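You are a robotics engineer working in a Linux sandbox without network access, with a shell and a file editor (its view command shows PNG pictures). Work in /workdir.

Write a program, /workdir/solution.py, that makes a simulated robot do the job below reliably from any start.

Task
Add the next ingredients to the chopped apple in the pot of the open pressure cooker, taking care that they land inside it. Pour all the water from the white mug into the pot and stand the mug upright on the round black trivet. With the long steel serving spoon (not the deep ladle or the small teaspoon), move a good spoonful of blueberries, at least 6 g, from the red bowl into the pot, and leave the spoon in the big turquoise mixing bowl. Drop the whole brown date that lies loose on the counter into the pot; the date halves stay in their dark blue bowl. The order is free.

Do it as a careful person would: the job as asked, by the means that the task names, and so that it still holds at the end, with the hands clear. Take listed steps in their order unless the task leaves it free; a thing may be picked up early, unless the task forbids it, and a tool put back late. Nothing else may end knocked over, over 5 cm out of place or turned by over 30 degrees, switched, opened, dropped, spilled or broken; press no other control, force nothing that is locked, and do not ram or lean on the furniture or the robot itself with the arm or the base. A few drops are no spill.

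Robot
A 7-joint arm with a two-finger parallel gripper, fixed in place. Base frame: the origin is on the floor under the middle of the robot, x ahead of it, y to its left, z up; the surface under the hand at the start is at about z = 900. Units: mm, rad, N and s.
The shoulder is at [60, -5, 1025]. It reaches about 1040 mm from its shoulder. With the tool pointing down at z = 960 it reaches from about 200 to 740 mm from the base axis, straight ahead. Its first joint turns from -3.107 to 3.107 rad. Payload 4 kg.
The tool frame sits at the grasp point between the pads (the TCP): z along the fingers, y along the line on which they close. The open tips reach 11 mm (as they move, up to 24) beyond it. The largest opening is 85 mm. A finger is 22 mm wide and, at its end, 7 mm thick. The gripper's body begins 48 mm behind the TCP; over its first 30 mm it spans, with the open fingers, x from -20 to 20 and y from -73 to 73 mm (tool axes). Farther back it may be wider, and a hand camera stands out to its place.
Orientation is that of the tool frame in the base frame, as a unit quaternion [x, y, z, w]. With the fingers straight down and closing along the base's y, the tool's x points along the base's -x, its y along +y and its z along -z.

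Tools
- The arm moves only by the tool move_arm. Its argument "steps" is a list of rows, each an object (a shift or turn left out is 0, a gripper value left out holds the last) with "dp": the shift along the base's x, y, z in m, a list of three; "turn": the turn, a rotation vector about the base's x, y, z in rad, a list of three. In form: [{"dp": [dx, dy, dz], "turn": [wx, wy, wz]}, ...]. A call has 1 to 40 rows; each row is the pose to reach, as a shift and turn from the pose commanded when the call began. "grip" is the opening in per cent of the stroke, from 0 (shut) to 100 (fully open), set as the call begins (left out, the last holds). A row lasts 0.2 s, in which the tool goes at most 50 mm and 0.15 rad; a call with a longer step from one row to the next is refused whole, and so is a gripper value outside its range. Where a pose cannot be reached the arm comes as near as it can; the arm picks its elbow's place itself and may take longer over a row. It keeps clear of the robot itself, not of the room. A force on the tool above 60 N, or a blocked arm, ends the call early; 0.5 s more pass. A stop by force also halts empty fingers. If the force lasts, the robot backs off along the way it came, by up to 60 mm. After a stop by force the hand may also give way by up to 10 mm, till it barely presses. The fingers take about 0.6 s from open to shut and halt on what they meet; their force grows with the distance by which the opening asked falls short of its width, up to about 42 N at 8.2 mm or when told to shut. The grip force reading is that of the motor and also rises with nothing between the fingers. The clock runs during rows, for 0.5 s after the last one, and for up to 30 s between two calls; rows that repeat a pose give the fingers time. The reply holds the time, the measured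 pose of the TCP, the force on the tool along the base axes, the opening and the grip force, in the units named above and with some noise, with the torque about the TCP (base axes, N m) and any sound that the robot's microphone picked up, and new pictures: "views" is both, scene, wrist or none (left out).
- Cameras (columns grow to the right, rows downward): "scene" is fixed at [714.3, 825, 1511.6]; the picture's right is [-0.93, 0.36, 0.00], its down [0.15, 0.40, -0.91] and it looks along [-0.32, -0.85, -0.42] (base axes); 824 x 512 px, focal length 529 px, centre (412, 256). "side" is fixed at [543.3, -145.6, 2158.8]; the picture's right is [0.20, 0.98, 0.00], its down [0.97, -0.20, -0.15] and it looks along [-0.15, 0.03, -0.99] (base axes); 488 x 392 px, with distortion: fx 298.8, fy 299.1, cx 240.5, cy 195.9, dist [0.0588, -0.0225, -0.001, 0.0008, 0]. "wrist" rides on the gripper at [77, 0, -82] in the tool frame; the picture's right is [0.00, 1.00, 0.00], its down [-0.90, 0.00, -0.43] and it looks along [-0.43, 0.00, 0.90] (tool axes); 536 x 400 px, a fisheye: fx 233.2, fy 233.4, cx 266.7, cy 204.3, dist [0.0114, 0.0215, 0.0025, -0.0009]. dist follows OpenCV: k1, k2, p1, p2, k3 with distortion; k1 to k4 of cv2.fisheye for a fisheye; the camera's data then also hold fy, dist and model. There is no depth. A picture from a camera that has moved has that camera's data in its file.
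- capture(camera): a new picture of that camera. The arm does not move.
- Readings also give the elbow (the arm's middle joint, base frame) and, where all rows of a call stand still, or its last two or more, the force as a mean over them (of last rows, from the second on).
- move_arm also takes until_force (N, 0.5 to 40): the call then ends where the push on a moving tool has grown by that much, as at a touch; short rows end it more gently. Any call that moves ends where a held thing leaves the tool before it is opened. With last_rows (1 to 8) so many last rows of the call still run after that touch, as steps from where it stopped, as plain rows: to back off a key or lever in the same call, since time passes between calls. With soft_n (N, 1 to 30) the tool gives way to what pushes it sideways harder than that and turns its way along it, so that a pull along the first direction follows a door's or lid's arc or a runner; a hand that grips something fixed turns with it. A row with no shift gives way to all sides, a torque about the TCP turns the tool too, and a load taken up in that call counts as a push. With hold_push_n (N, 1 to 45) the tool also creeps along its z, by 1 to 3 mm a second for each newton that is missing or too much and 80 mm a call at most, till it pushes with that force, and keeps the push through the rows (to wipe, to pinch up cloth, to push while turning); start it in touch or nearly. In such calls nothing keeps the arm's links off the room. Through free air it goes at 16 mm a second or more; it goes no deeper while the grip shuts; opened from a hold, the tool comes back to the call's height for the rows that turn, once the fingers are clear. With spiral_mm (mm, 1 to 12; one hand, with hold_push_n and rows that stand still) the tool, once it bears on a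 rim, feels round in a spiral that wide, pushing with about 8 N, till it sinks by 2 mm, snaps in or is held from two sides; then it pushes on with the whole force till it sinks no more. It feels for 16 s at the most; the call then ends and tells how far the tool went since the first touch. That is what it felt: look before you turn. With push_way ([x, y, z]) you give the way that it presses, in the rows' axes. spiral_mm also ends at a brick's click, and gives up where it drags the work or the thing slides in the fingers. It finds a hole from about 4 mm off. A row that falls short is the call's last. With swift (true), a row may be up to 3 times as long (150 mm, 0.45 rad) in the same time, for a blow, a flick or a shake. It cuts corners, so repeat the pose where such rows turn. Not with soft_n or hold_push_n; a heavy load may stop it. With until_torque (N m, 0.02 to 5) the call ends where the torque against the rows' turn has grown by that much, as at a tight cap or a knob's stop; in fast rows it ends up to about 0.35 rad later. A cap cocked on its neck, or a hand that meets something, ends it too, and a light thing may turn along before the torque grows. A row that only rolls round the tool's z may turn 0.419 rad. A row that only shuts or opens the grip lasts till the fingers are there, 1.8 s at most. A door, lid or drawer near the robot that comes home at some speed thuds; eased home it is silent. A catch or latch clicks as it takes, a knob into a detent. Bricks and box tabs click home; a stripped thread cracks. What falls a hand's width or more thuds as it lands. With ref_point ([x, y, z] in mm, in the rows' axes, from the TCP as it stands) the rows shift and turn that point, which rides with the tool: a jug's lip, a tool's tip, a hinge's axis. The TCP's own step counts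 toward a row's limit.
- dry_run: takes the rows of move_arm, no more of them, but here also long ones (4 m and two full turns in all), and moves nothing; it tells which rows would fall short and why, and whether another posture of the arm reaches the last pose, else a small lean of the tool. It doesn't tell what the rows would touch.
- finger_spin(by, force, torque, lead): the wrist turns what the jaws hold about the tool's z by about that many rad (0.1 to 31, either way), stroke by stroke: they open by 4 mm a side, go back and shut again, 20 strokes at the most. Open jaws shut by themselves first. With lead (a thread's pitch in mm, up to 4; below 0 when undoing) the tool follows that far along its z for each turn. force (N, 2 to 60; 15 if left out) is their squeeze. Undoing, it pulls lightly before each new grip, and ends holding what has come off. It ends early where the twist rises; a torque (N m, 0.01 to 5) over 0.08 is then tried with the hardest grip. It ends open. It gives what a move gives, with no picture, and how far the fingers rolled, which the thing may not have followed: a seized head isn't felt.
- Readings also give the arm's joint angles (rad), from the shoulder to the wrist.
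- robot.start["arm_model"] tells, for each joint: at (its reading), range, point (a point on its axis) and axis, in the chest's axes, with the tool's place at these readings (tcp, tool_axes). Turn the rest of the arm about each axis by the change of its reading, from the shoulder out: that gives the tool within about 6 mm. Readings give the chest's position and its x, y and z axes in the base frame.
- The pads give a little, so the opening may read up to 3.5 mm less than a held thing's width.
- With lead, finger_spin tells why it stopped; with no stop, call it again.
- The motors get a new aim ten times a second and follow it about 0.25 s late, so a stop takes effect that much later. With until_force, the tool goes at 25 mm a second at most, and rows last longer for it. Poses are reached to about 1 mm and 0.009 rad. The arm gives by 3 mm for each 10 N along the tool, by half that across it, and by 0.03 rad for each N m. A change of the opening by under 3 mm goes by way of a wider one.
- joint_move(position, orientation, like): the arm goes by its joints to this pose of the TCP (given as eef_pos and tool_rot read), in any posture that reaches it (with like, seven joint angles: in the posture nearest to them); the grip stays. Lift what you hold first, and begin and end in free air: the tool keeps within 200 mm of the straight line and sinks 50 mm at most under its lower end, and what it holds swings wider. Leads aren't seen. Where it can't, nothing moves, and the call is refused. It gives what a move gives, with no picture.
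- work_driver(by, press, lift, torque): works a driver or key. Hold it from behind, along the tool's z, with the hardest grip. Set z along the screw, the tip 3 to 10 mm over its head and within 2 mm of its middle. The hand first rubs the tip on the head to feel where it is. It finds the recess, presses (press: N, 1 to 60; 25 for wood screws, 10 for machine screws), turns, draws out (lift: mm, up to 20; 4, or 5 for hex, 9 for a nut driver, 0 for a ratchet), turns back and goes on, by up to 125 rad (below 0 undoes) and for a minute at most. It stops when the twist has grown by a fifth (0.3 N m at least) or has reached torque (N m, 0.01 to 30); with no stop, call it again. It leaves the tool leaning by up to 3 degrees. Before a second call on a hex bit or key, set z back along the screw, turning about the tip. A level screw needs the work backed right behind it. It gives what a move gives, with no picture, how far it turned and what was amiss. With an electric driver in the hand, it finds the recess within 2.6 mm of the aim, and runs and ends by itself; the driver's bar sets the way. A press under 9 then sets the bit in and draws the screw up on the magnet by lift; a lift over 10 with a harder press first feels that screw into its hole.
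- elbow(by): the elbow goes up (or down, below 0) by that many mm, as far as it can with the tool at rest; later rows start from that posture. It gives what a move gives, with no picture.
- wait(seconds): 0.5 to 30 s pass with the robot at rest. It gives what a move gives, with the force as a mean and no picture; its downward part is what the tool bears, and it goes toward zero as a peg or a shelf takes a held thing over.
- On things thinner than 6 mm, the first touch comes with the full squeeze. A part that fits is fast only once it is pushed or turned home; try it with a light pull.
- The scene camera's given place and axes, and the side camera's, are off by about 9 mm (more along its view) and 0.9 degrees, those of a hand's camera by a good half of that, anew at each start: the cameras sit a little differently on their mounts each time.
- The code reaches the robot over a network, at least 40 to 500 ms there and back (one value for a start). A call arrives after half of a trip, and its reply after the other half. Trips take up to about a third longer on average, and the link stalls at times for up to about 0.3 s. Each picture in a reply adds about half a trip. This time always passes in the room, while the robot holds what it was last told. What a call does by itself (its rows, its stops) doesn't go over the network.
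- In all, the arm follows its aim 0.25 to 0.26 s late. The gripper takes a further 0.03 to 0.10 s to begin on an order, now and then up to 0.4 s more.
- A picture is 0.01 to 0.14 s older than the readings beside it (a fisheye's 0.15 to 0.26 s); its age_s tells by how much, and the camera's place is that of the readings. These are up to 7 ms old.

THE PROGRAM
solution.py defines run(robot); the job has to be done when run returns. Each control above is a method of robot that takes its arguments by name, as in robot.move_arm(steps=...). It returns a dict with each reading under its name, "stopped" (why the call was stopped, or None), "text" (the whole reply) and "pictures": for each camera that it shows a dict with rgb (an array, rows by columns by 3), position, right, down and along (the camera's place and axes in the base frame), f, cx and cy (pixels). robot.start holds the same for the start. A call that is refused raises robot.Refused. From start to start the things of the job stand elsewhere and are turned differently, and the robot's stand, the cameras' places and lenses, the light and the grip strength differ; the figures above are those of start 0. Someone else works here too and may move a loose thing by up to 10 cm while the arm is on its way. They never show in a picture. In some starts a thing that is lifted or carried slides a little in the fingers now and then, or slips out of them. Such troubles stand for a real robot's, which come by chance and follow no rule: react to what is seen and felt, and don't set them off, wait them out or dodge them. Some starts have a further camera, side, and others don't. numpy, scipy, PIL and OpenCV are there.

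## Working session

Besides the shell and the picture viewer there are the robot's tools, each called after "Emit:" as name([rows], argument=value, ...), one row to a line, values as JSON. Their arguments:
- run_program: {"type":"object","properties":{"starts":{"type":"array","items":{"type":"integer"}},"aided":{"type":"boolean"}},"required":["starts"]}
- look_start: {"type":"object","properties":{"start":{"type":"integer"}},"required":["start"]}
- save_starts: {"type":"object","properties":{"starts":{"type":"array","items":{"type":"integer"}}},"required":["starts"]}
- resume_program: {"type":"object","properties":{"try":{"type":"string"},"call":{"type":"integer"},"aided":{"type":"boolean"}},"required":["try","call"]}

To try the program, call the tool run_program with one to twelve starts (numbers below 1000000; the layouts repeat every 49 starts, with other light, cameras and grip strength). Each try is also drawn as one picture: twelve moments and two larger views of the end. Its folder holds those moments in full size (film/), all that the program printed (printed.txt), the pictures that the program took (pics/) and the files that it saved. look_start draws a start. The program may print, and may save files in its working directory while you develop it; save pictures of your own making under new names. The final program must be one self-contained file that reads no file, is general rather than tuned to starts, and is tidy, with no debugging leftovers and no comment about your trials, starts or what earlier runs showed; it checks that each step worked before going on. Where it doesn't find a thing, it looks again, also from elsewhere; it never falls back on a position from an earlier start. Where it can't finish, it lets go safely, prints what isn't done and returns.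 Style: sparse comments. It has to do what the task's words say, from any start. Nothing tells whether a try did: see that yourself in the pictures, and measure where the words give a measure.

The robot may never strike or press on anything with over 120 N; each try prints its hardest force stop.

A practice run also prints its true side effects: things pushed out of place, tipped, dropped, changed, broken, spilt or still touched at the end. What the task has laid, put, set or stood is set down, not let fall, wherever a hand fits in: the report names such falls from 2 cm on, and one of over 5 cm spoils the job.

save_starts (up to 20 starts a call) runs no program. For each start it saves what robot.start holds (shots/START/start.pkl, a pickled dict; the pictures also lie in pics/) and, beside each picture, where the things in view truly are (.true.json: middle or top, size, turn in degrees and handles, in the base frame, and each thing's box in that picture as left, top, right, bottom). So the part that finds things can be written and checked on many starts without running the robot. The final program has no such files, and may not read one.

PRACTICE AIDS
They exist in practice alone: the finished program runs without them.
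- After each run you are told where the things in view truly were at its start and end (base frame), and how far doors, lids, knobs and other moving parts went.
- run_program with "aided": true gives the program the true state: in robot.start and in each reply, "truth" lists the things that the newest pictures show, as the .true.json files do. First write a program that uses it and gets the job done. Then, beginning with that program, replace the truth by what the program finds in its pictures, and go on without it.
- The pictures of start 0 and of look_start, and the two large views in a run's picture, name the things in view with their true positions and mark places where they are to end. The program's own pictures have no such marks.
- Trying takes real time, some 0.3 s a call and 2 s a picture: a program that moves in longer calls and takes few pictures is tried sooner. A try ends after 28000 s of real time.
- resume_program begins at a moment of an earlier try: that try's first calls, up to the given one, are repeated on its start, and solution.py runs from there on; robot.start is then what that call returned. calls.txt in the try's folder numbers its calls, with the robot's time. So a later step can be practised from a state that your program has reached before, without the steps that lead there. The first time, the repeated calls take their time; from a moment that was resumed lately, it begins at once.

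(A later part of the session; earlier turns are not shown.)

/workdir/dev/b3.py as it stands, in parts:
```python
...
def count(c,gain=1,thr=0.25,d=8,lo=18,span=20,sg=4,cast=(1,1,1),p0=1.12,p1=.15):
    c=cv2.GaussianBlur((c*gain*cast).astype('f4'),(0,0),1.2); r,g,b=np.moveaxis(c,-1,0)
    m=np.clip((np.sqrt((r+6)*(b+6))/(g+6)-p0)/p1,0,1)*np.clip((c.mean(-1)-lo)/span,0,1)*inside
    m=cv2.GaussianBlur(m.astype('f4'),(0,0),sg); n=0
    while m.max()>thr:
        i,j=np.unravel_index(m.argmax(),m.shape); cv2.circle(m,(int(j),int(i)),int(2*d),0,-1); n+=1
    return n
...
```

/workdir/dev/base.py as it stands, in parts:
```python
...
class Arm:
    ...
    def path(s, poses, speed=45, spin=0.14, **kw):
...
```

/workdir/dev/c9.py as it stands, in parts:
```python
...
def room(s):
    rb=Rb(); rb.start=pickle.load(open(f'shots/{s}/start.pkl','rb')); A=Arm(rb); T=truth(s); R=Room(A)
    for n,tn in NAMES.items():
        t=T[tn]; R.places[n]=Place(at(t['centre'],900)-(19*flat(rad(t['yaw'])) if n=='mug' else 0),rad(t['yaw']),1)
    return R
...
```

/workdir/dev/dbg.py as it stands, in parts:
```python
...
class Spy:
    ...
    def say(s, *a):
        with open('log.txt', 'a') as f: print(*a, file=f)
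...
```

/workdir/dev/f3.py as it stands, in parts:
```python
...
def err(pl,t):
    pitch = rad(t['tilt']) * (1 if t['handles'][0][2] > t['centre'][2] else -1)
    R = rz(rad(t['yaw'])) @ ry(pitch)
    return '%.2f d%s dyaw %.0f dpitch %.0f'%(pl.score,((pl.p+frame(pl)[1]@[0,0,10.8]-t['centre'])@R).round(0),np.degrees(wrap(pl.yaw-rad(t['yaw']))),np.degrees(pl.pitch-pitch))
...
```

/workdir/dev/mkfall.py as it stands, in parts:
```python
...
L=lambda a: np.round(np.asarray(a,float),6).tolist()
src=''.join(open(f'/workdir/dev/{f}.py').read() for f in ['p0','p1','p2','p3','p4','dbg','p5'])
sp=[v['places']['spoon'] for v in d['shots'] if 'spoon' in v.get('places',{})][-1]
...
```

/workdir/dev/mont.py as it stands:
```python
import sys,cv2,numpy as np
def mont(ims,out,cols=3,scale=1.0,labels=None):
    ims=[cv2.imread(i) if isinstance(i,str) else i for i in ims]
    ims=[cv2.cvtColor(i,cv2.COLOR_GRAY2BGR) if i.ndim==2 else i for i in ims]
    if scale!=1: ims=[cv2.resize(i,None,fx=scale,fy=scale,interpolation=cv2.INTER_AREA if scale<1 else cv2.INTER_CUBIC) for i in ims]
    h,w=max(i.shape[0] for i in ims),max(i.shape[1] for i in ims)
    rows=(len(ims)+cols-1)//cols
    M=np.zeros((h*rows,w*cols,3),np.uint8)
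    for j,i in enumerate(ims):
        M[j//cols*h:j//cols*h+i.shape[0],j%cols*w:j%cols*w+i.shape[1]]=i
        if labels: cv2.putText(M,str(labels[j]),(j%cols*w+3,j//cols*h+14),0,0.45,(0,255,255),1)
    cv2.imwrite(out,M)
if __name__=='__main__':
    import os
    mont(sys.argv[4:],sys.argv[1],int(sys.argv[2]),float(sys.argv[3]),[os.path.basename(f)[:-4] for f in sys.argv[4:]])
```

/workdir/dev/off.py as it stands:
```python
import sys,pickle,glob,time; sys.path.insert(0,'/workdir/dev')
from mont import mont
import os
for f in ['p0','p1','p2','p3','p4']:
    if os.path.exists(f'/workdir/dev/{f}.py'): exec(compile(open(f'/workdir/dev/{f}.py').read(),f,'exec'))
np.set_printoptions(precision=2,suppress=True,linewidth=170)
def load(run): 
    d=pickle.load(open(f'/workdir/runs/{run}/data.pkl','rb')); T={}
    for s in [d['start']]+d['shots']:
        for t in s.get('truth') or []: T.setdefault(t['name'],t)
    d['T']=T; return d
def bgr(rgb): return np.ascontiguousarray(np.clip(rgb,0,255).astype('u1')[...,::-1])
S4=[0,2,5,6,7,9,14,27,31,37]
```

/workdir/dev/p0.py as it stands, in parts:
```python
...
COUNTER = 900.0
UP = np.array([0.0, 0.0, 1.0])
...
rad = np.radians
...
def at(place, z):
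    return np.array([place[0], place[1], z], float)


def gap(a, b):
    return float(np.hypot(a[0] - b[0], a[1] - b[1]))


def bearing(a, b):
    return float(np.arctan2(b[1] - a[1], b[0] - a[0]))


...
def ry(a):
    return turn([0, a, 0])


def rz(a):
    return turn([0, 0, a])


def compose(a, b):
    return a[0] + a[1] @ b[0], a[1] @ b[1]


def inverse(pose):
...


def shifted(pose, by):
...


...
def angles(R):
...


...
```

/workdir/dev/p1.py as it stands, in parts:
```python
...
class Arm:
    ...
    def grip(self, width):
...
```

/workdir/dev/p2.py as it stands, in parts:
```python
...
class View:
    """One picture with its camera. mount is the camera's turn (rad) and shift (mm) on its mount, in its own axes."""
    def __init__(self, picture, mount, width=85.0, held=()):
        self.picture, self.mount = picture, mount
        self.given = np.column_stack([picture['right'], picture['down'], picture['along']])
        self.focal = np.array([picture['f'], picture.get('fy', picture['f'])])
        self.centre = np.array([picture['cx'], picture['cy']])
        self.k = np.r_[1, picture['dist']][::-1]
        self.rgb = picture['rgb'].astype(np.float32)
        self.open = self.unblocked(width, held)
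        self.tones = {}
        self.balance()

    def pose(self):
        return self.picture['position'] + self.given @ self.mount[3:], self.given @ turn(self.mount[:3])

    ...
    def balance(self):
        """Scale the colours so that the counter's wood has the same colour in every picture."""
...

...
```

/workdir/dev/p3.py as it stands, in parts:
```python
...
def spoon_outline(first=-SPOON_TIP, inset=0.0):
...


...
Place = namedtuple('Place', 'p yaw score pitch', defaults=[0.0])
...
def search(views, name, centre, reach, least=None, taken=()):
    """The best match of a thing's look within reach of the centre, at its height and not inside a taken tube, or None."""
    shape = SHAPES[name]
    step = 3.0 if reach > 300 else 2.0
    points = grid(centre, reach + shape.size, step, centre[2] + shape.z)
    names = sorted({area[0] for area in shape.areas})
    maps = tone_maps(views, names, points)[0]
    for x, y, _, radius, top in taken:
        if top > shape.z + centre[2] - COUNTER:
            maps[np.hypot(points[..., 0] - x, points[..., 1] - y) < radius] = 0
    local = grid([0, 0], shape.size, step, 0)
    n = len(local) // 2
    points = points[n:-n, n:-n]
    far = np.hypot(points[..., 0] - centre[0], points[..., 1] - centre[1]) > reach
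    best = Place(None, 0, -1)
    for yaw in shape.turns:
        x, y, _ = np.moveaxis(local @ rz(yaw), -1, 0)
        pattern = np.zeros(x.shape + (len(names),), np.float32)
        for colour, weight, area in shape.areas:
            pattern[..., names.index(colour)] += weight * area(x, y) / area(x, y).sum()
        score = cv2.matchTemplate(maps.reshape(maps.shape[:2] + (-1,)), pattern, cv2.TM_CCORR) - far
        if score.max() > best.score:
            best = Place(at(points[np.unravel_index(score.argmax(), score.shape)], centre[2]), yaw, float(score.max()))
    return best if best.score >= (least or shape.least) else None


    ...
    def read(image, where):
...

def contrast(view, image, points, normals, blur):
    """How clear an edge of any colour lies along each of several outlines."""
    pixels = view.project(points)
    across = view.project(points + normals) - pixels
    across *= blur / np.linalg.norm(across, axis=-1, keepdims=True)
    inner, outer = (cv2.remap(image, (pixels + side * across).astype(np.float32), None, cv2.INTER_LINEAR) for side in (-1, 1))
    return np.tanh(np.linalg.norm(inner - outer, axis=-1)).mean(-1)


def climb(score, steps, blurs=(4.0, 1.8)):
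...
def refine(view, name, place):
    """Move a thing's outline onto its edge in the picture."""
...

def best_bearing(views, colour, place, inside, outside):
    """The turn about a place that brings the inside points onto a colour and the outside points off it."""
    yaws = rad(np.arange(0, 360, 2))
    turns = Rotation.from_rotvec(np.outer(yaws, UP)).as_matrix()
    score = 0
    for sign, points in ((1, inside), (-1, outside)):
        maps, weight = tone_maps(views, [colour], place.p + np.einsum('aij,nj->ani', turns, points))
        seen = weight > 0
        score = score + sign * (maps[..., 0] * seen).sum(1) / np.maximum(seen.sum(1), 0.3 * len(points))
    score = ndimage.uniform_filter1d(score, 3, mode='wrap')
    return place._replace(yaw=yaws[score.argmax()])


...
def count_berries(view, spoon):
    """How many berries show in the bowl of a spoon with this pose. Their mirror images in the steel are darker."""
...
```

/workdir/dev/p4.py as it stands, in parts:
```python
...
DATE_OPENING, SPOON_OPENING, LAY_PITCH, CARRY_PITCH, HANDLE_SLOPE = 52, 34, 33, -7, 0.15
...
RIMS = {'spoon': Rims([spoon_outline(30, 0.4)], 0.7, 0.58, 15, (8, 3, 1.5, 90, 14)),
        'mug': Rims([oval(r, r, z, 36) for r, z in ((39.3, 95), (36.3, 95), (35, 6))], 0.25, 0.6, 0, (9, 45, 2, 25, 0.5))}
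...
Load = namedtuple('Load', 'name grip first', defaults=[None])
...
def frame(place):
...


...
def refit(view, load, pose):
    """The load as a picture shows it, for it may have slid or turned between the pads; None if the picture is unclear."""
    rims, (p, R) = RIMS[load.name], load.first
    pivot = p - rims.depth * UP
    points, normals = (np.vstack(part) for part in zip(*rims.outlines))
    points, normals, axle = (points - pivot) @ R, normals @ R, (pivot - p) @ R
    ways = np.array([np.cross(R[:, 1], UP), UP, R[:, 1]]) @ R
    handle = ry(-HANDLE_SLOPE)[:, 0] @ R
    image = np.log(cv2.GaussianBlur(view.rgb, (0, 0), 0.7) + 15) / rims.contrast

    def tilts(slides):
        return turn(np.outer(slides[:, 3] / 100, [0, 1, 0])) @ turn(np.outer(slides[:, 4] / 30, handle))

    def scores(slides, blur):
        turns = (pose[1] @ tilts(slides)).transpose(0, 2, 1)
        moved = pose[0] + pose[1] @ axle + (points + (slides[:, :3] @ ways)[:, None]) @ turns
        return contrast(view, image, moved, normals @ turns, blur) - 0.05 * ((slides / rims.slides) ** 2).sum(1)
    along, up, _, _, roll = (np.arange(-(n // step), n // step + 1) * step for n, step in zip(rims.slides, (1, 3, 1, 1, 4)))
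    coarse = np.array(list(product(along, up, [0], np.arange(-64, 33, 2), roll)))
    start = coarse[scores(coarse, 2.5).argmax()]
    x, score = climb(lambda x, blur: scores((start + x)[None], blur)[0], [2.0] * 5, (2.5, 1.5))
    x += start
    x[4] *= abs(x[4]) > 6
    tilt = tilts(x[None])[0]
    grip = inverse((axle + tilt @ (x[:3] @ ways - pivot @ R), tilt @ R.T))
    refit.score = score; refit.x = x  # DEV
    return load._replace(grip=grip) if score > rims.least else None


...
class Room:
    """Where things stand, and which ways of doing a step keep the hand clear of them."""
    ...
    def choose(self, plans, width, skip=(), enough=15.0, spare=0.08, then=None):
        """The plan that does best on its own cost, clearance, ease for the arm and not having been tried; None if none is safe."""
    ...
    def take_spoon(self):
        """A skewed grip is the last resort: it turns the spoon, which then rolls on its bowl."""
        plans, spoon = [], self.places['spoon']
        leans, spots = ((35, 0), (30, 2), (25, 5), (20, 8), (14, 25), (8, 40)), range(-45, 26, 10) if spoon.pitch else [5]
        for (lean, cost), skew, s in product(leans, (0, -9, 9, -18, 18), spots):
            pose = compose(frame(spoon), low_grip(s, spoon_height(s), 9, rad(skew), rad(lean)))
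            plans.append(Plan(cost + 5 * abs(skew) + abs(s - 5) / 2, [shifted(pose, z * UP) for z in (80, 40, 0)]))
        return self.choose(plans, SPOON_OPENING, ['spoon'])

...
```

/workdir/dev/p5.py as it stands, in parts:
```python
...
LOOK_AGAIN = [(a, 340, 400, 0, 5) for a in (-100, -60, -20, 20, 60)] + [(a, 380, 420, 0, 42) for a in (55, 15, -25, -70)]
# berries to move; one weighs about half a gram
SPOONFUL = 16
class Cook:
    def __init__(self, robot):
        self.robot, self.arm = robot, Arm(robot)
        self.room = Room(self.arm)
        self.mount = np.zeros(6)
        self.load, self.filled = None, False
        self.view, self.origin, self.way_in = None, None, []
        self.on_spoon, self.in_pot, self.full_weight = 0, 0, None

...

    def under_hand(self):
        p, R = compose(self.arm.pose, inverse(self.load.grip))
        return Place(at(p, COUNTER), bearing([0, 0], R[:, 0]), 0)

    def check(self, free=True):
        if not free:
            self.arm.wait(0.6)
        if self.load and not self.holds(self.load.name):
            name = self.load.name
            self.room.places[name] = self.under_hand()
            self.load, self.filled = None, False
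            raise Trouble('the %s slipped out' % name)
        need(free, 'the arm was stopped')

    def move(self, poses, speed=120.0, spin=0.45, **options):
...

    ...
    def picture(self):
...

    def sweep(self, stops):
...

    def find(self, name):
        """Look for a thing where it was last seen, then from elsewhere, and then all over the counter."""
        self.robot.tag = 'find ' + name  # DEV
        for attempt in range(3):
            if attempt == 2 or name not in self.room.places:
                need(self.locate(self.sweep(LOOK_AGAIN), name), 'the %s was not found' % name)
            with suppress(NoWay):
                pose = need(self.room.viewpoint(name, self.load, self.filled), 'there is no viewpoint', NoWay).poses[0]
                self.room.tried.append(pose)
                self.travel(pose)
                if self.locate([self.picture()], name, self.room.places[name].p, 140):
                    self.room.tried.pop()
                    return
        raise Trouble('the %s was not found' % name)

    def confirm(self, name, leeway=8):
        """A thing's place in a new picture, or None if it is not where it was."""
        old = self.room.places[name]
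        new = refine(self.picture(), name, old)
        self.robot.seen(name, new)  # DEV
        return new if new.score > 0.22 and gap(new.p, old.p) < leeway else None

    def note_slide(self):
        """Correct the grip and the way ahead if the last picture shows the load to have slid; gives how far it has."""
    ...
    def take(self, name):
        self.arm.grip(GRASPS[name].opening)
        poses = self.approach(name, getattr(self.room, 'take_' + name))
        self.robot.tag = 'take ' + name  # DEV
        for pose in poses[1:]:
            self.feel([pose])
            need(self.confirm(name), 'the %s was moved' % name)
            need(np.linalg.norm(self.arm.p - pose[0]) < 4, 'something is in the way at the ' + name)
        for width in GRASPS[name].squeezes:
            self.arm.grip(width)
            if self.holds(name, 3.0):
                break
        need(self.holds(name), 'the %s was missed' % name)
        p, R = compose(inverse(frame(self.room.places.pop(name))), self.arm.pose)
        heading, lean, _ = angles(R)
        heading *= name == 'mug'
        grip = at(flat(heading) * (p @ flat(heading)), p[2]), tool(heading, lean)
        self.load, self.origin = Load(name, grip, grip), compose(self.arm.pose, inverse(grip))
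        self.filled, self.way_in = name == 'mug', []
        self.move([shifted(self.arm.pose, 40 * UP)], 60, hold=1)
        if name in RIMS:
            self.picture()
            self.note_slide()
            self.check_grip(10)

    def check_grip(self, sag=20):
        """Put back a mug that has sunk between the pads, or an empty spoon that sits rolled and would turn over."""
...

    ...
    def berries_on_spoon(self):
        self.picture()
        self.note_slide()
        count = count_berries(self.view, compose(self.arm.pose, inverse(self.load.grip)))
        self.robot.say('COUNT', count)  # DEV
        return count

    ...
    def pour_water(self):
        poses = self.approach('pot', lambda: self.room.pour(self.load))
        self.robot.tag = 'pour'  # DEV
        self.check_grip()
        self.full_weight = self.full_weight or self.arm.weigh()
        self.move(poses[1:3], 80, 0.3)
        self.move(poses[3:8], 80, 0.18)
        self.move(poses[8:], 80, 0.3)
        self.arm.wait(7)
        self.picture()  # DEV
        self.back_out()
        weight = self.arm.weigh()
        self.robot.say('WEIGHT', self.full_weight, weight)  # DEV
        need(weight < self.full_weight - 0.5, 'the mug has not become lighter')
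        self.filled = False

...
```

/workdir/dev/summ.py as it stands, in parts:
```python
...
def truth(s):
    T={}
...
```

```bash
cd /workdir
cp dev/p2.py dev/old/p2_v24.py
python3 - <<'EOF'
def sub(f,a,b,n=1):
    f='/workdir/dev/'+f
    s=open(f).read(); assert s.count(a)>=1,(f,a); open(f,'w').write(s.replace(a,b) if n==0 else s.replace(a,b,n))
sub('p2.py',"        self.balance()\n\n","        self.balance()\n        self.log = np.log(cv2.GaussianBlur(self.rgb, (0, 0), 0.7) + 15)\n\n")
sub('p3.py','''def contrast(view, image, points, normals, blur):''','''def contrast(view, points, normals, blur, clear):''')
sub('p3.py','''(cv2.remap(image, (pixels + side * across)''','''(cv2.remap(view.log, (pixels + side * across)''')
sub('p3.py','''np.tanh(np.linalg.norm(inner - outer, axis=-1)).mean(-1)''','''np.tanh(np.linalg.norm(inner - outer, axis=-1) / clear).mean(-1)''')
sub('p4.py','''    image = np.log(cv2.GaussianBlur(view.rgb, (0, 0), 0.7) + 15) / rims.contrast
''','')
sub('p4.py','''contrast(view, image, moved, normals @ turns, blur)''','''contrast(view, moved, normals @ turns, blur, rims.contrast)''')
sub('p3.py','''def best_bearing(''','''def propped_spoon(views, dropped):
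    """The spoon by its handle's edges, at any height and pitch below where it was dropped; None unless it lies propped up."""
    points, normals = spoon_outline()
    points, normals = points[points[:, 0] < 60], normals[points[:, 0] < 60]
    under = at(dropped.p, COUNTER)

    def scores(x, blur, every=1):
        turns = Rotation.from_euler('ZY', x[:, 3:] / 100 + [dropped.yaw, 0]).as_matrix().transpose(0, 2, 1)
        moved = under + x[:, None, :3] + points[::every] @ turns
        return np.mean([contrast(v, moved, normals[::every] @ turns, blur, 0.7) for v in views], axis=0)

    def polish(start):
        x, score = climb(lambda x, blur: scores((start + x)[None], blur)[0], [8.0] * 5)
        x += start
        return Place(under + x[:3], dropped.yaw + x[3] / 100, score, x[4] / 100)
    starts = np.random.default_rng(0).uniform([-40, -40, 0, -30, -40], [40, 40, dropped.p[2] - COUNTER + 15, 30, 80], (30000, 5))
    best = max(map(polish, starts[scores(starts, 5, 3).argsort()[-15:]]), key=lambda place: place.score)
    return best if best.score > 0.55 and best.p[2] > COUNTER + 8 else None


def best_bearing(''')
f='p5.py'
sub(f,"        self.view, self.origin, self.way_in = None, None, []\n","        self.view, self.origin, self.dropped, self.way_in = None, None, None, []\n")
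sub(f,'''    def under_hand(self):
        p, R = compose(self.arm.pose, inverse(self.load.grip))
        return Place(at(p, COUNTER), bearing([0, 0], R[:, 0]), 0)
''','''    def load_pose(self):
        return compose(self.arm.pose, inverse(self.load.grip))

    def under_hand(self):
        p, R = self.load_pose()
        return Place(at(p, COUNTER), bearing([0, 0], R[:, 0]), 0)
''')
sub(f,'''            self.room.places[name] = self.under_hand()
''','''            self.room.places[name] = self.under_hand()
            self.dropped = self.under_hand()._replace(p=self.load_pose()[0]) if name == 'spoon' else None
''')
sub(f,"count_berries(self.view, compose(self.arm.pose, inverse(self.load.grip)))","count_berries(self.view, self.load_pose())")
sub(f,"        p, R = compose(self.arm.pose, inverse(self.load.grip))\n        self.room.clutter","        p, R = self.load_pose()\n        self.room.clutter")
sub(f,'''    def find(self, name):
        """Look for a thing where it was last seen, then from elsewhere, and then all over the counter."""
        self.robot.tag = 'find ' + name  # DEV
''','''    def find_propped_spoon(self):
        p = self.dropped.p
        azimuth, radius, height = self.arm.azimuth(p), gap(self.arm.shoulder, p), max(p[2] - COUNTER + 130, 210)
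        self.robot.tag = 'fallen %d' % len(self.robot.log)  # DEV
        views = self.sweep([(np.degrees(azimuth + side / radius), radius - back, height, 0, lean) for side, back, lean in LOOK_DOWN])
        place = propped_spoon(views, self.dropped)
        self.robot.say('PROPPED', self.dropped, place, self.robot.truth.get('serving spoon'))  # DEV
        self.room.places['spoon'] = place or self.dropped._replace(p=at(p, COUNTER))
        self.dropped = place and self.dropped
        return place

    def find(self, name):
        """Look for a thing where it was last seen, then from elsewhere, and then all over the counter."""
        if name == 'spoon' and self.dropped and self.find_propped_spoon():
            return
        self.robot.tag = 'find ' + name  # DEV
''')
sub(f,"# berries to move;","# round a dropped spoon: how far to its side, how far short of it, lean\nLOOK_DOWN = [(-130, 100, 20), (0, 190, 35), (130, 100, 20), (0, 40, 15)]\n# berries to move;")
sub(f,"        new = refine(self.picture(), name, old)\n","        view = self.picture()\n        new = old if old.pitch else refine(view, name, old)\n")
sub(f,'''        p, R = compose(inverse(frame(self.room.places.pop(name))), self.arm.pose)
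''','''        place = self.room.places.pop(name)
        p, R = compose(inverse(frame(place)), self.arm.pose)
''')
sub(f,'''        self.load, self.origin = Load(name, grip, grip), compose(self.arm.pose, inverse(grip))
        self.filled, self.way_in = name == 'mug', []
        self.move([shifted(self.arm.pose, 40 * UP)], 60, hold=1)
        if name in RIMS:
            self.picture()
            self.note_slide()
            self.check_grip(10)
''','''        self.load, self.filled, self.way_in = Load(name, grip, grip), name == 'mug', []
        self.origin = self.origin if place.pitch else self.load_pose()
        self.move([shifted(self.arm.pose, 40 * UP)], 60, hold=1)
        if place.pitch:
            self.move([(self.arm.p + 20 * UP, rz(place.yaw) @ ry(rad(CARRY_PITCH)) @ grip[1])], 60, 0.3, hold=1)
            self.on_spoon, self.dropped = self.berries_on_spoon(), None
            self.filled = self.on_spoon > 0
        elif name in RIMS:
            self.picture()
            self.note_slide()
        self.check_grip(10)
''')
EOF
cat > dev/f4.py <<'EOF'
from off import *
from f3 import err
import re
src=open('/workdir/dev/p3.py').read()
exec(src[src.index('def propped_spoon'):src.index('def best_bearing')].replace("return best if best.score > 0.55 and best.p[2] > COUNTER + 8 else None","return best"))
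for run in sys.argv[1:]:
    d=load(run); 
    for tag in dict.fromkeys(s['tag'] for s in d['shots'] if s['tag'].startswith('fallen')):
        S=[s for s in d['shots'] if s['tag']==tag][:4]
        V=[View(s,s['mount'],s['width']) for s in S]; t=[t for s in S for t in s['truth'] if 'serving' in t['name']][-1]
        g=Place(*S[0]['places']['spoon'])
        for dp,dy in (([0,0,70],0),([25,-20,250],.2),([0,0,70],1.5),([150,0,70],0),([0,-250,70],0),([100,-200,70],1.1)):
            pl=propped_spoon(V,g._replace(p=g.p+dp,yaw=g.yaw+dy)); print(tag,dp,dy,err(pl,t),'z%.0f'%(pl.p[2]-900))
EOF
cd dev; python3 f4.py 027_start21
```

```text
fallen 7 [0, 0, 70] 0 0.75 d[ 2.  0. -3.] dyaw 1 dpitch 2 z38
fallen 7 [25, -20, 250] 0.2 0.75 d[ 2. -0. -2.] dyaw 1 dpitch 2 z39
fallen 7 [0, 0, 70] 1.5 0.57 d[ 44.  27. -41.] dyaw 83 dpitch 40 z-6
fallen 7 [150, 0, 70] 0 0.61 d[111.  30. -11.] dyaw 15 dpitch 20 z1
fallen 7 [0, -250, 70] 0 0.45 d[ 115. -257.  -12.] dyaw -35 dpitch 43 z2
fallen 7 [100, -200, 70] 1.1 0.64 d[ 236. -186.   44.] dyaw 78 dpitch -11 z18
fallen 5 [0, 0, 70] 0 0.77 d[ 0. -1. -1.] dyaw -0 dpitch 0 z48
fallen 5 [25, -20, 250] 0.2 0.77 d[ 0. -2. -1.] dyaw -0 dpitch 1 z48
fallen 5 [0, 0, 70] 1.5 0.62 d[ 88.  13. -55.] dyaw 98 dpitch 32 z-30
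fallen 5 [150, 0, 70] 0 0.59 d[175. -17.  14.] dyaw 17 dpitch 17 z4
fallen 5 [0, -250, 70] 0 0.40 d[ -18. -221.    1.] dyaw 30 dpitch 3 z56
fallen 5 [100, -200, 70] 1.1 0.66 d[ 220. -227.   46.] dyaw 62 dpitch -16 z16
fallen 10 [0, 0, 70] 0 0.70 d[ 1. -1. -1.] dyaw -0 dpitch 0 z38
fallen 10 [25, -20, 250] 0.2 0.70 d[ 3. -1. -1.] dyaw -0 dpitch 1 z38
fallen 10 [0, 0, 70] 1.5 0.60 d[  8. -15. -29.] dyaw 136 dpitch -65 z13
fallen 10 [150, 0, 70] 0 0.62 d[132. -28.  -1.] dyaw 17 dpitch 35 z8
fallen 10 [0, -250, 70] 0 0.41 d[  31. -249.  -29.] dyaw -37 dpitch 37 z7
fallen 10 [100, -200, 70] 1.1 0.64 d[ 156. -256.   19.] dyaw 65 dpitch -7 z17
fallen -2 [0, 0, 70] 0 0.75 d[ 2. -1.  2.] dyaw -1 dpitch -0 z62
fallen -2 [25, -20, 250] 0.2 0.75 d[ 2. -1.  2.] dyaw -1 dpitch -0 z62
fallen -2 [0, 0, 70] 1.5 0.36 d[-20.  -6. -20.] dyaw 107 dpitch 5 z54
fallen -2 [150, 0, 70] 0 0.51 d[141. 114.  44.] dyaw -21 dpitch 3 z30
fallen -2 [0, -250, 70] 0 0.55 d[ 142. -140.  -34.] dyaw -6 dpitch -102 z-33
fallen -2 [100, -200, 70] 1.1 0.50 d[255.  15.  81.] dyaw 102 dpitch -57 z4
fallen 4 [0, 0, 70] 0 0.78 d[ 2.  0. -2.] dyaw 1 dpitch 1 z45
fallen 4 [25, -20, 250] 0.2 0.78 d[ 2.  0. -1.] dyaw 1 dpitch 1 z45
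fallen 4 [0, 0, 70] 1.5 0.64 d[ 88.  16. -50.] dyaw 80 dpitch 56 z-20
fallen 4 [150, 0, 70] 0 0.63 d[175. -26.  18.] dyaw 12 dpitch 32 z16
fallen 4 [0, -250, 70] 0 0.40 d[ -16. -222.    5.] dyaw 26 dpitch 9 z57
fallen 4 [100, -200, 70] 1.1 0.64 d[ 194. -248.   35.] dyaw 66 dpitch -10 z23
```

```bash
cd /workdir; python3 - <<'EOF'
def sub(f,a,b,n=1):
    f='/workdir/dev/'+f
    s=open(f).read(); assert s.count(a)>=1,(f,a); open(f,'w').write(s.replace(a,b) if n==0 else s.replace(a,b,n))
sub('p3.py',"best.score > 0.55 and","best.score > 0.6 and")
sub('p5.py',"                self.picture()  # DEV\n        return False","                self.picture()  # DEV\n        self.dropped = None\n        return False")
EOF
python3 dev/mkfall.py 024_start26 81 "[13,6,11]" real; python3 -c "import ast;ast.parse(open('/workdir/solution.py').read())"
```

```text
(no output)
```

Emit:
resume_program(try="024_start26", call=80, aided=true)

```text
start 26: the program ran to its end; ended at 453 s after 142 calls; force stops 0; side effects: none; picture: runs/028_start26/film.png
truly, at the start (base frame, mm): mug middle [408.0, -540.0, 947.0], turned 28.0 degrees; inner pot middle [782.0, -150.0, 1056.0], turned -57.0 degrees; trivet middle [390.0, -30.0, 909.0], turned -90.0 degrees; serving spoon middle [270.0, -250.0, 911.0], turned -90.0 degrees; blueberry bowl middle [480.0, 190.0, 928.0], turned -90.0 degrees; mixing bowl middle [280.0, 140.0, 943.0], turned -90.0 degrees; date middle [403.0, -359.0, 910.0], turned 137.0 degrees; spatula middle [567.0, -35.0, 927.0], turned 64.0 degrees; date bowl middle [643.0, 92.0, 919.0], turned -90.0 degrees; date half middle [653.0, 73.0, 912.0], turned 0.0 degrees; date half middle [653.0, 107.0, 912.0], turned 26.0 degrees; apple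 piece middle [715.0, -126.0, 1047.0], turned -58.0 degrees; apple piece middle [752.0, -95.0, 1050.0], turned -147.0 degrees; pressure key middle [659.0, -186.0, 1053.0], slid to -0.0 (shut 0.0, open 2.0); steam key middle [659.0, -186.0, 1032.0], slid to -0.0 (shut 0.0, open 2.0); apple piece middle [777.0, -81.0, 1048.0], turned -123.0 degrees
truly, at the end (base frame, mm): mug middle [408.0, -540.0, 947.0], turned 28.0 degrees; inner pot middle [782.0, -150.0, 1056.0], turned -57.0 degrees; trivet middle [390.0, -30.0, 909.0], turned -90.0 degrees; serving spoon middle [216.0, 173.0, 971.0], turned -27.0 degrees; blueberry bowl middle [480.0, 190.0, 928.0], turned -90.0 degrees; mixing bowl middle [280.0, 140.0, 943.0], turned -90.0 degrees; date middle [819.0, -150.0, 1061.0], turned -2.0 degrees
truly, parts that move: pressure key slides from 0 (shut) to 2 (open) mm: -0 at the start, -0 to -0 on the way, -0 at the end; steam key slides from 0 (shut) to 2 (open) mm: -0 at the start, -0 to -0 on the way, -0 at the end; stop key slides from 0 (shut) to 2 (open) mm: -0 at the start, -0 to -0 on the way, -0 at the end; simmer key slides from 0 (shut) to 2 (open) mm: -0 at the start, -0 to -0 on the way, -0 at the end; warm key slides from 0 (shut) to 2 (open) mm: -0 at the start, -0 to -0 on the way, -0 at the end; minutes dial turns from 0 (shut) to 270 (open) degrees: 0 at the start, 0 to 0 on the way, 0 at the end; start key slides from 0 (shut) to 2 (open) mm: -0 at the start, -0 to -0 on the way, -0 at the end; dial turns from 0 (shut) to 355 (open) degrees: 0 at the start, 0 to 0 on the way, 0 at the end
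True True
```

```bash
cd /workdir; grep -v "^  #\|^  dry" runs/028_start26/log.txt | cut -c1-420; grep -c "leant" runs/028_start26/log.txt
```

```text
PHASE 13
SEEN near red bowl red bowl [480.5 187.3 900. ] yaw 0 score 0.79 err [ 0.5 -2.7] dyaw 90
HELD near red bowl spoon score 0.79 slide 1.9  | [-1. -1. -1.] dtilt 2 | [-0.  0. -1.] dtilt 2
TROUBLE the spoon slipped out
PROPPED Place(p=array([450.01882281, 107.45989378, 998.80760862]), yaw=1.2060392045165194, score=0, pitch=0.0) Place(p=array([440.60317327,  81.62728649, 944.69484984]), yaw=np.float64(1.1593054067125557), score=np.float64(0.7284471392631531), pitch=np.float64(0.3115155060693617)) {'name': 'serving spoon', 'centre': [443.0, 86.0, 955.0], 'size': [268.0, 57.0, 21.0], 'yaw': 67.0, 'tilt': 18, 'foot_top_z': [904.0, 1007
SEEN near spoon spoon [440.6  81.6 944.7] yaw 66 score 0.73 err [-2.4 -4.4] dyaw -1
SEEN take spoon spoon [440.6  81.6 944.7] yaw 66 score 0.73 err [-2.4 -4.4] dyaw -1
SEEN take spoon spoon [440.6  81.6 944.7] yaw 66 score 0.73 err [-2.4 -4.4] dyaw -1
HELD take spoon spoon score 0.79 slide 3.0  | [1. 1. 2.] dtilt 0 | [ 0. -1.  2.] dtilt 1
COUNT 9
TAKEN True
PHASE 6
SEEN near red bowl red bowl [479.6 186.9 900. ] yaw 0 score 0.74 err [-0.4 -3.1] dyaw 90
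HELD near red bowl spoon score 0.73 slide 2.0  | [1. 2. 1.] dtilt 1 | [-0.  0.  1.] dtilt 0
TROUBLE the spoon slipped out
PROPPED Place(p=array([449.91190512, 107.73652791, 964.02600477]), yaw=1.2042282901095507, score=0, pitch=0.0) Place(p=array([446.76130503, 100.70764886, 940.77612982]), yaw=np.float64(1.1912396020277003), score=np.float64(0.7420612573623657), pitch=np.float64(0.3011496520593042)) {'name': 'serving spoon', 'centre': [449.0, 105.0, 952.0], 'size': [268.0, 57.0, 21.0], 'yaw': 68.0, 'tilt': 17, 'foot_top_z': [901.0, 100
SEEN near spoon spoon [446.8 100.7 940.8] yaw 68 score 0.74 err [-2.2 -4.3] dyaw 0
SEEN take spoon spoon [446.8 100.7 940.8] yaw 68 score 0.74 err [-2.2 -4.3] dyaw 0
SEEN take spoon spoon [446.8 100.7 940.8] yaw 68 score 0.74 err [-2.2 -4.3] dyaw 0
HELD take spoon spoon score 0.86 slide 1.5  | [0. 1. 2.] dtilt -0 | [-1. -0.  1.] dtilt -0
COUNT 17
TAKEN True
PHASE 11
SEEN near red bowl red bowl [479.3 186.4 900. ] yaw 0 score 0.84 err [-0.7 -3.6] dyaw 90
HELD near red bowl spoon score 0.81 slide 1.9  | [0. 1. 1.] dtilt 2 | [-1.  1.  2.] dtilt 2
TROUBLE the spoon slipped out
PROPPED Place(p=array([454.2011721 , 119.21612798, 948.5088383 ]), yaw=1.2069341493482655, score=0, pitch=0.0) Place(p=array([448.34732198, 106.5609458 , 939.20320199]), yaw=np.float64(1.2025172801315795), score=np.float64(0.7258762717247009), pitch=np.float64(0.29225710923750675)) {'name': 'serving spoon', 'centre': [450.0, 111.0, 951.0], 'size': [268.0, 57.0, 21.0], 'yaw': 69.0, 'tilt': 16, 'foot_top_z': [902.0, 10
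SEEN near spoon spoon [448.3 106.6 939.2] yaw 69 score 0.73 err [-1.7 -4.4] dyaw -0
SEEN take spoon spoon [448.3 106.6 939.2] yaw 69 score 0.73 err [-1.7 -4.4] dyaw -0
SEEN take spoon spoon [448.3 106.6 939.2] yaw 69 score 0.73 err [-1.7 -4.4] dyaw -0
HELD take spoon spoon score 0.88 slide 6.5  | [-0.  1. -0.] dtilt -2 | [-1. -2.  1.] dtilt -0
COUNT 20
TAKEN True
SEEN near pot pot [ 781.3 -151.2  900. ] yaw 302 score 0.66 err [-0.7 -1.2] dyaw -1
HELD near pot spoon score 0.77 slide 54.4  | [ -3.   1. -14.] dtilt 5 | [2. 0. 1.] dtilt 2
SEEN near pot pot [ 780.5 -149.5  900. ] yaw 302 score 0.72 err [-1.5  0.5] dyaw -1
HELD near pot spoon score 0.84 slide 34.3  | [ 3. -1. -7.] dtilt -2 | [-2.  3.  2.] dtilt 2
SEEN near pot pot [ 778.3 -152.2  900. ] yaw 302 score 0.65 err [-3.7 -2.2] dyaw -1
HELD near pot spoon score 0.52 slide 0.0  | [-4.  0. -9.] dtilt -0 | [-4.  0. -9.] dtilt -0
HELD tip spoon score 0.46 slide 0.0  | [-3.  0. -9.] dtilt 1 | [-3.  0. -9.] dtilt 1
COUNT 0
REFUSED joint_move it found no way there; nothing moved
REFUSED joint_move it found no way there; nothing moved
SEEN near mixing bowl mixing bowl [279.7 139.3 900. ] yaw 0 score 0.91 err [-0.3 -0.7] dyaw 90
HELD near mixing bowl spoon score 0.39 slide 0.0  | [-10.   7. -12.] dtilt 22 | [-10.   7. -12.] dtilt 22
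SEEN lay mixing bowl [278.8 139.6 900. ] yaw 0 score 0.86 err [-1.2 -0.4] dyaw 90
HELD lay spoon score 0.28 slide 0.0  | [-13.   8.  -9.] dtilt 22 | [-13.   8.  -9.] dtilt 22
SEEN lay mixing bowl [278.6 139.5 900. ] yaw 0 score 0.86 err [-1.4 -0.5] dyaw 90
HELD lay spoon score 0.52 slide 0.0  | [-7.  5. -3.] dtilt 11 | [-7.  5. -3.] dtilt 11
LAID 0.7918655276298523
0
```

```bash
cd /workdir; grep -n "" runs/028_start26/log.txt | sed -n '/COUNT 20/,$p' | cut -c1-200; python3 - <<'EOF'
import sys; sys.path.insert(0,'/workdir/dev')
from off import *
d=load('028_start26'); S=[s for s in d['shots']][-9:]
mont([bgr(s['rgb']) for s in S],'/workdir/v/a.png',3,1.0,['%d %s'%(s['call'],s['tag']) for s in S])
EOF
```

```text
110:COUNT 20
111:TAKEN True
112:  dry every row is in reach
113:  #107 move t377 p[514.5, -95.8, 1181.5] h-12 l44 b0 F[-0.1, 0.1, -0.6] M[-0.01, 0.08, 0.01] w14.0 f38.9 q[-0.5, -0.2, -0.2, 1.8, -0.1, 0.7, 0.1] 
114:SEEN near pot pot [ 781.3 -151.2  900. ] yaw 302 score 0.66 err [-0.7 -1.2] dyaw -1
115:HELD near pot spoon score 0.77 slide 54.4  | [ -3.   1. -14.] dtilt 5 | [2. 0. 1.] dtilt 2
116:  dry every row is in reach
117:  #110 move t382 p[578.6, 32.5, 1180.0] h-42 l61 b-0 F[-0.1, 0.5, -0.5] M[0.08, 0.12, 0.01] w14.0 f39.0 q[-1.6, -0.6, -1.6, 1.7, 0.4, 0.7, -1.2] 
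118:SEEN near pot pot [ 780.5 -149.5  900. ] yaw 302 score 0.72 err [-1.5  0.5] dyaw -1
119:HELD near pot spoon score 0.84 slide 34.3  | [ 3. -1. -7.] dtilt -2 | [-2.  3.  2.] dtilt 2
120:  dry every row is in reach
121:  #113 move t390 p[500.0, -243.3, 1180.1] h18 l72 b0 F[-0.1, -0.9, -0.8] M[0.03, 0.06, 0.02] w14.0 f39.3 q[1.0, -0.8, 1.4, 1.9, -0.3, 0.6, 1.3] 
122:SEEN near pot pot [ 778.3 -152.2  900. ] yaw 302 score 0.65 err [-3.7 -2.2] dyaw -1
123:HELD near pot spoon score 0.52 slide 0.0  | [-4.  0. -9.] dtilt -0 | [-4.  0. -9.] dtilt -0
124:  #115 move t393 p[619.2, -203.6, 1176.2] h18 l65 b-0 F[-0.5, -0.2, 0.3] M[-0.07, 0.09, -0.03] w14.0 f38.6 q[1.5, -0.7, 1.7, 1.7, -0.3, 0.5, 1.1] 
125:  #116 move t400 p[644.1, -208.6, 1221.0] h-72 l-25 b60 F[0.3, 0.4, -0.7] M[-0.03, 0.04, -0.01] w14.0 f38.4 q[1.9, -0.8, 2.2, 0.9, -0.5, 1.4, -0.4] 
126:  #117 move t406 p[496.8, -244.2, 1177.9] h18 l72 b0 F[-0.1, -0.7, -1.2] M[-0.02, 0.12, -0.05] w14.0 f38.4 q[1.0, -0.8, 1.5, 1.9, -0.4, 0.6, 1.3] 
127:HELD tip spoon score 0.46 slide 0.0  | [-3.  0. -9.] dtilt 1 | [-3.  0. -9.] dtilt 1
128:COUNT 0
129:  #119 move t410 p[497.1, -244.6, 1275.2] h18 l72 b-0 F[0.0, -0.5, -0.9] M[-0.01, 0.11, 0.02] w14.0 f38.8 q[1.0, -0.7, 1.4, 1.7, -0.4, 0.8, 1.2] 
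130:  #120 elbo t412 p[497.2, -244.4, 1274.9] h18 l72 b-0 F[0.0, 0.0, -0.8] M[-0.03, 0.11, 0.02] w14.0 f39.1 q[1.1, -0.3, 2.0, 1.7, -1.1, 1.2, 1.7] out of reach, approached as far as the arm can: row 
131:  #121 join t418 p[503.9, -101.6, 1246.2] h11 l68 b0 F[-0.2, -0.8, -1.0] M[-0.04, 0.11, 0.01] w14.0 f39.0 q[-0.8, -0.2, 0.0, 2.0, -1.3, 0.9, 1.6] 
132:  #122 join t421 p[485.0, -15.1, 1227.7] h6 l66 b-0 F[-0.2, 0.2, -1.4] M[0.01, 0.08, -0.02] w14.0 f38.9 q[-0.3, -0.4, 0.0, 2.2, -0.9, 0.4, 1.1] 
133:  #123 join t426 p[469.8, 24.0, 1218.7] h3 l64 b0 F[-0.7, -0.2, -0.5] M[-0.02, 0.07, 0.02] w14.0 f38.9 q[0.1, -0.4, 0.0, 2.2, 0.1, 0.3, -0.1] 
134:  #124 join t429 p[450.6, 60.7, 1209.3] h0 l63 b0 F[0.7, -0.9, -1.3] M[-0.03, 0.1, 0.0] w14.0 f39.1 q[0.4, -0.4, -0.0, 2.2, 0.9, 0.5, -1.0] 
135:  #125 join t431 p[427.9, 94.0, 1200.2] h-2 l62 b0 F[0.3, 0.2, 0.2] M[0.01, 0.07, 0.01] w14.0 f38.9 q[0.8, -0.4, -0.0, 2.2, 1.1, 0.8, -1.4] 
136:  #126 join t433 p[376.7, 148.6, 1181.3] h-7 l59 b0 F[0.1, 0.6, -0.8] M[0.05, 0.09, 0.04] w14.0 f38.8 q[1.2, -0.3, -0.0, 2.1, 1.1, 1.3, -1.7] 
137:REFUSED joint_move it found no way there; nothing moved
138:  dry every row is in reach
139:  #128 move t436 p[198.0, 219.5, 1126.0] h-22 l52 b-0 F[-0.2, 0.1, -1.1] M[0.0, 0.07, 0.01] w14.0 f39.3 q[1.2, 0.1, -0.7, 1.9, 0.7, 1.8, -2.4] 
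140:REFUSED joint_move it found no way there; nothing moved
141:  dry every row is in reach
142:  #130 move t439 p[144.4, 214.4, 1107.3] h-28 l50 b0 F[-0.9, -0.4, -1.0] M[0.05, 0.09, 0.03] w14.0 f38.5 q[1.2, 0.3, -0.9, 1.8, 0.6, 1.9, -2.7] 
143:  #131 move t440 p[142.3, 213.5, 1107.9] h-28 l50 b-0 F[0.6, 1.0, 0.0] M[0.05, 0.09, -0.01] w14.0 f39.3 q[1.2, 0.3, -0.9, 1.8, 0.6, 1.9, -2.7] 
144:SEEN near mixing bowl mixing bowl [279.7 139.3 900. ] yaw 0 score 0.91 err [-0.3 -0.7] dyaw 90
145:HELD near mixing bowl spoon score 0.39 slide 0.0  | [-10.   7. -12.] dtilt 22 | [-10.   7. -12.] dtilt 22
146:  #133 move t444 p[178.7, 193.1, 1082.5] h-27 l32 b0 F[-0.1, 0.0, -2.1] M[-0.02, 0.05, -0.03] w14.0 f38.6 q[0.8, -0.1, -0.8, 1.9, 0.4, 1.5, -2.1] 
147:SEEN lay mixing bowl [278.8 139.6 900. ] yaw 0 score 0.86 err [-1.2 -0.4] dyaw 90
148:HELD lay spoon score 0.28 slide 0.0  | [-13.   8.  -9.] dtilt 22 | [-13.   8.  -9.] dtilt 22
149:  #135 move t446 p[182.5, 190.6, 1045.0] h-28 l32 b-0 F[0.1, -0.2, 0.2] M[-0.04, -0.09, -0.04] w13.6 f39.6 q[0.8, -0.0, -0.8, 2.0, 0.5, 1.4, -2.2] 
150:SEEN lay mixing bowl [278.6 139.5 900. ] yaw 0 score 0.86 err [-1.4 -0.5] dyaw 90
151:HELD lay spoon score 0.52 slide 0.0  | [-7.  5. -3.] dtilt 11 | [-7.  5. -3.] dtilt 11
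152:  #137 move t449 p[183.5, 189.3, 1018.0] h-27 l32 b-0 F[0.6, 0.8, 0.8] M[-0.04, -0.06, -0.03] w13.6 f38.7 q[0.8, 0.0, -0.8, 2.1, 0.5, 1.4, -2.3] 
153:  #138 move t450 p[183.6, 189.3, 1018.1] h-27 l32 b0 F[0.0, -0.2, -0.7] M[0.01, 0.01, -0.02] w34.5 f0.0 q[0.8, 0.0, -0.8, 2.1, 0.5, 1.4, -2.3] 
154:  #139 move t453 p[183.0, 189.5, 1127.2] h-27 l32 b0 F[0.5, -0.2, 0.0] M[0.03, 0.0, 0.01] w34.5 f0.1 q[0.8, -0.1, -0.8, 1.8, 0.4, 1.6, -2.0] 
155:LAID 0.7918655276298523
```

View /workdir/v/a.png

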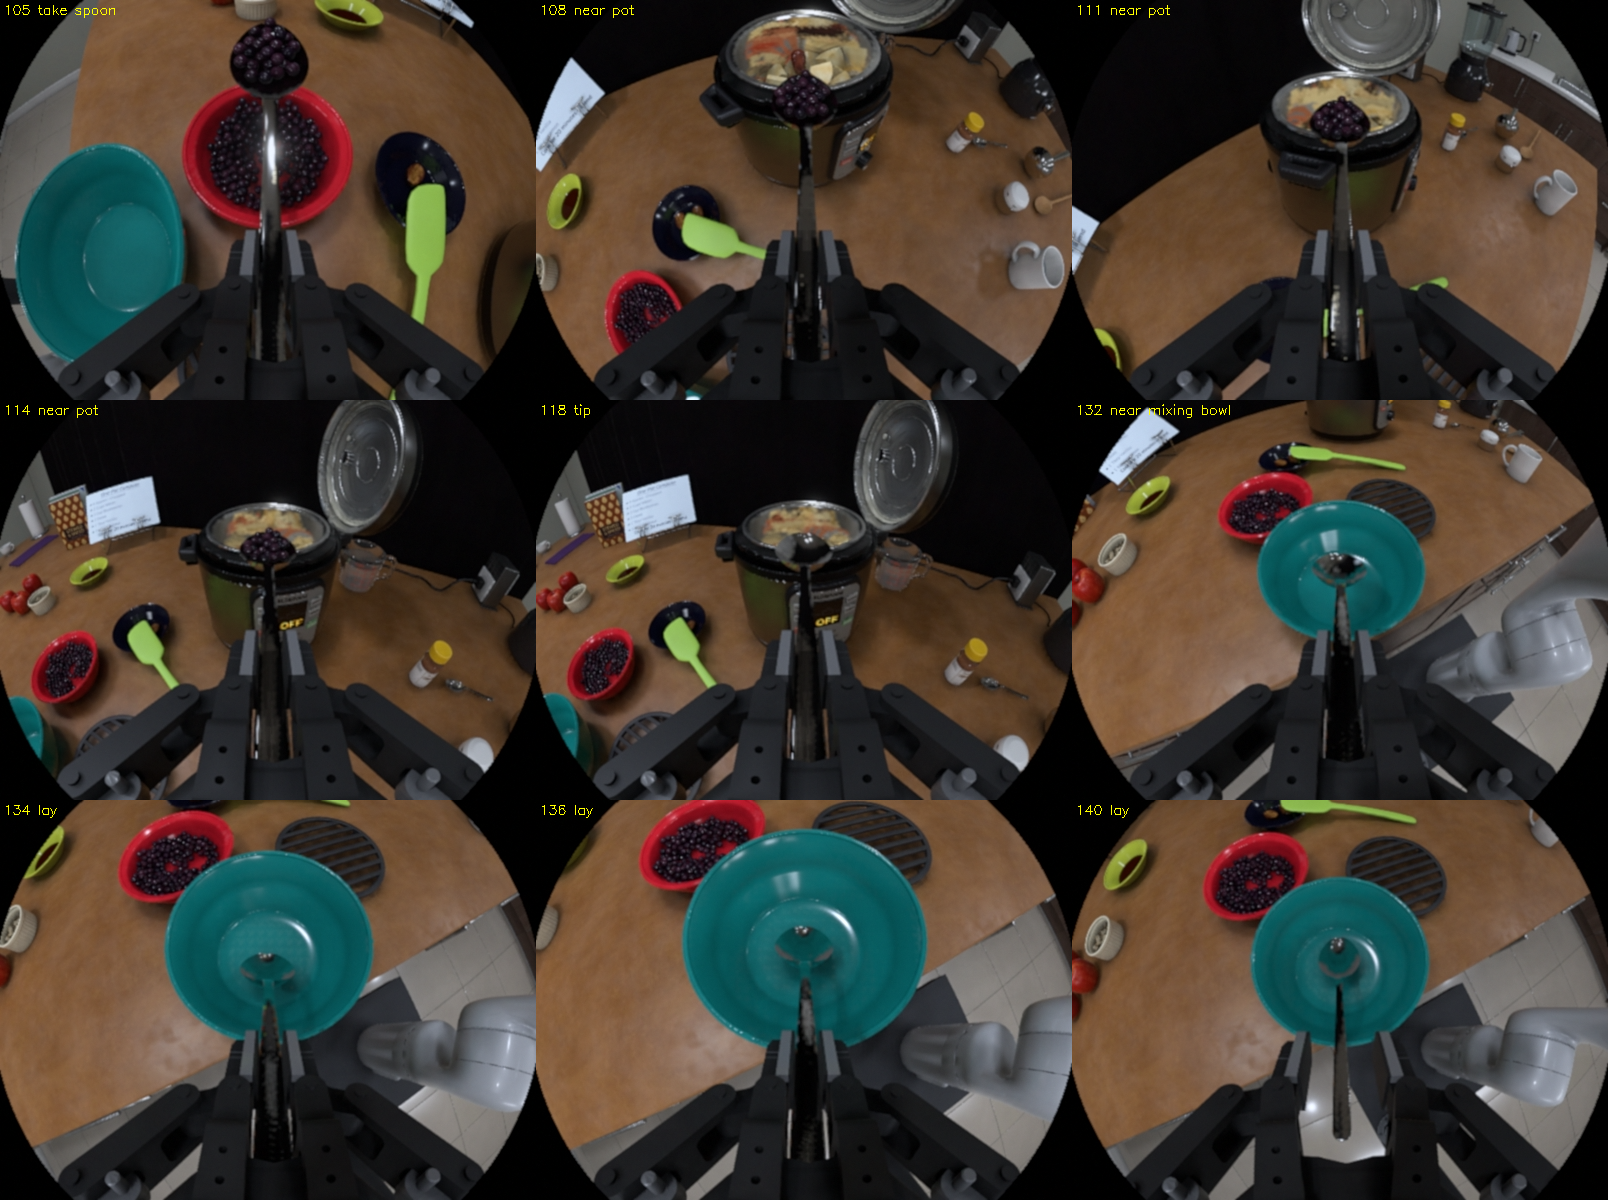

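```bash
cd /workdir; python3 - <<'EOF'
def sub(f,a,b,n=1):
    f='/workdir/dev/'+f
    s=open(f).read(); assert s.count(a)>=1,(f,a); open(f,'w').write(s.replace(a,b) if n==0 else s.replace(a,b,n))
sub('p4.py',"range(-45, 26, 10) if spoon.pitch else [5]","range(-45, 31, 5) if spoon.pitch else [5]")
sub('p4.py',"abs(s - 5) / 2, [shifted(pose, z * UP) for z in (80, 40, 0)]))\n        return self.choose(plans, SPOON_OPENING, ['spoon'])","abs(s - 5), [shifted(pose, z * UP) for z in (80, 40, 0)]))\n        return self.choose(plans, SPOON_OPENING, ['spoon'], enough=7 if spoon.pitch else 15)")
EOF
cat > dev/f5.py <<'EOF'
from off import *
class Rb: pass
for run in ['027_start21','028_start26']:
    d=load(run); rb=Rb(); rb.start=dict(d['start']); 
    if 'arm_model' not in rb.start: rb.start.update({k:load('024_start'+run.split('start')[1])['start'][k] for k in ('arm_model',)})
    arm=Arm(rb); room=Room(arm)
    for s in d['shots']:
        if s['tag']=='near spoon':
            room.places={n:Place(*v) for n,v in s['places'].items()}
            t0=time.time(); pl=room.take_spoon(); sp=room.places['spoon']
            def show(pose):
                p,R=compose(inverse(frame(sp)),pose); l=angles(R)[1]
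                return 's %.0f lean %.0f'%(p[0]+(p[2]-14)*np.tan(l),np.degrees(l))
            used=(np.array(s['eef'])-80*UP,Rotation.from_quat(s['quat']).as_matrix())
            print(run,s['call'],'used',show(used),'new',show(pl.poses[-1]),'cost %.0f'%pl.cost,'%.1fs'%(time.time()-t0))
EOF
cd dev; python3 f5.py; grep "HELD near" -B1 ../runs/027_start21/log.txt | grep -c . ; grep -A3 "^TAKEN\|HELD take" ../runs/028_start26/log.txt | grep "#" | cut -c1-130 | head
```

```text
027_start21 25 used s 29 lean 30 new s 24 lean 35 cost 18 0.1s
027_start21 60 used s -3 lean 35 new s 7 lean 35 cost 0 0.0s
027_start21 94 used s 29 lean 35 new s 18 lean 35 cost 10 0.0s
027_start21 128 used s 7 lean 35 new s 7 lean 35 cost 1 0.0s
027_start21 165 used s -3 lean 35 new s 7 lean 35 cost 0 0.0s
028_start26 27 used s -3 lean 35 new s 2 lean 35 cost 5 0.0s
028_start26 62 used s -27 lean 35 new s -21 lean 35 cost 25 0.1s
028_start26 97 used s -37 lean 35 new s 34 lean 35 cost 26 0.1s
14
  #36 move t234 p[443.7, 92.2, 1021.2] h69 l35 b-0 F[0.1, 0.2, -0.9] M[-0.06, -0.01, 0.0] w11.1 f39.3 q[-0.2, 0.1, 0.1, 2.0, -0.7,
  #71 move t302 p[434.4, 69.0, 1019.6] h69 l36 b0 F[0.6, -0.5, -0.8] M[-0.08, 0.04, -0.01] w13.1 f38.5 q[-0.2, 0.1, 0.1, 2.0, -0.7
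  #107 move t377 p[514.5, -95.8, 1181.5] h-12 l44 b0 F[-0.1, 0.1, -0.6] M[-0.01, 0.08, 0.01] w14.0 f38.9 q[-0.5, -0.2, -0.2, 1.8, 
```

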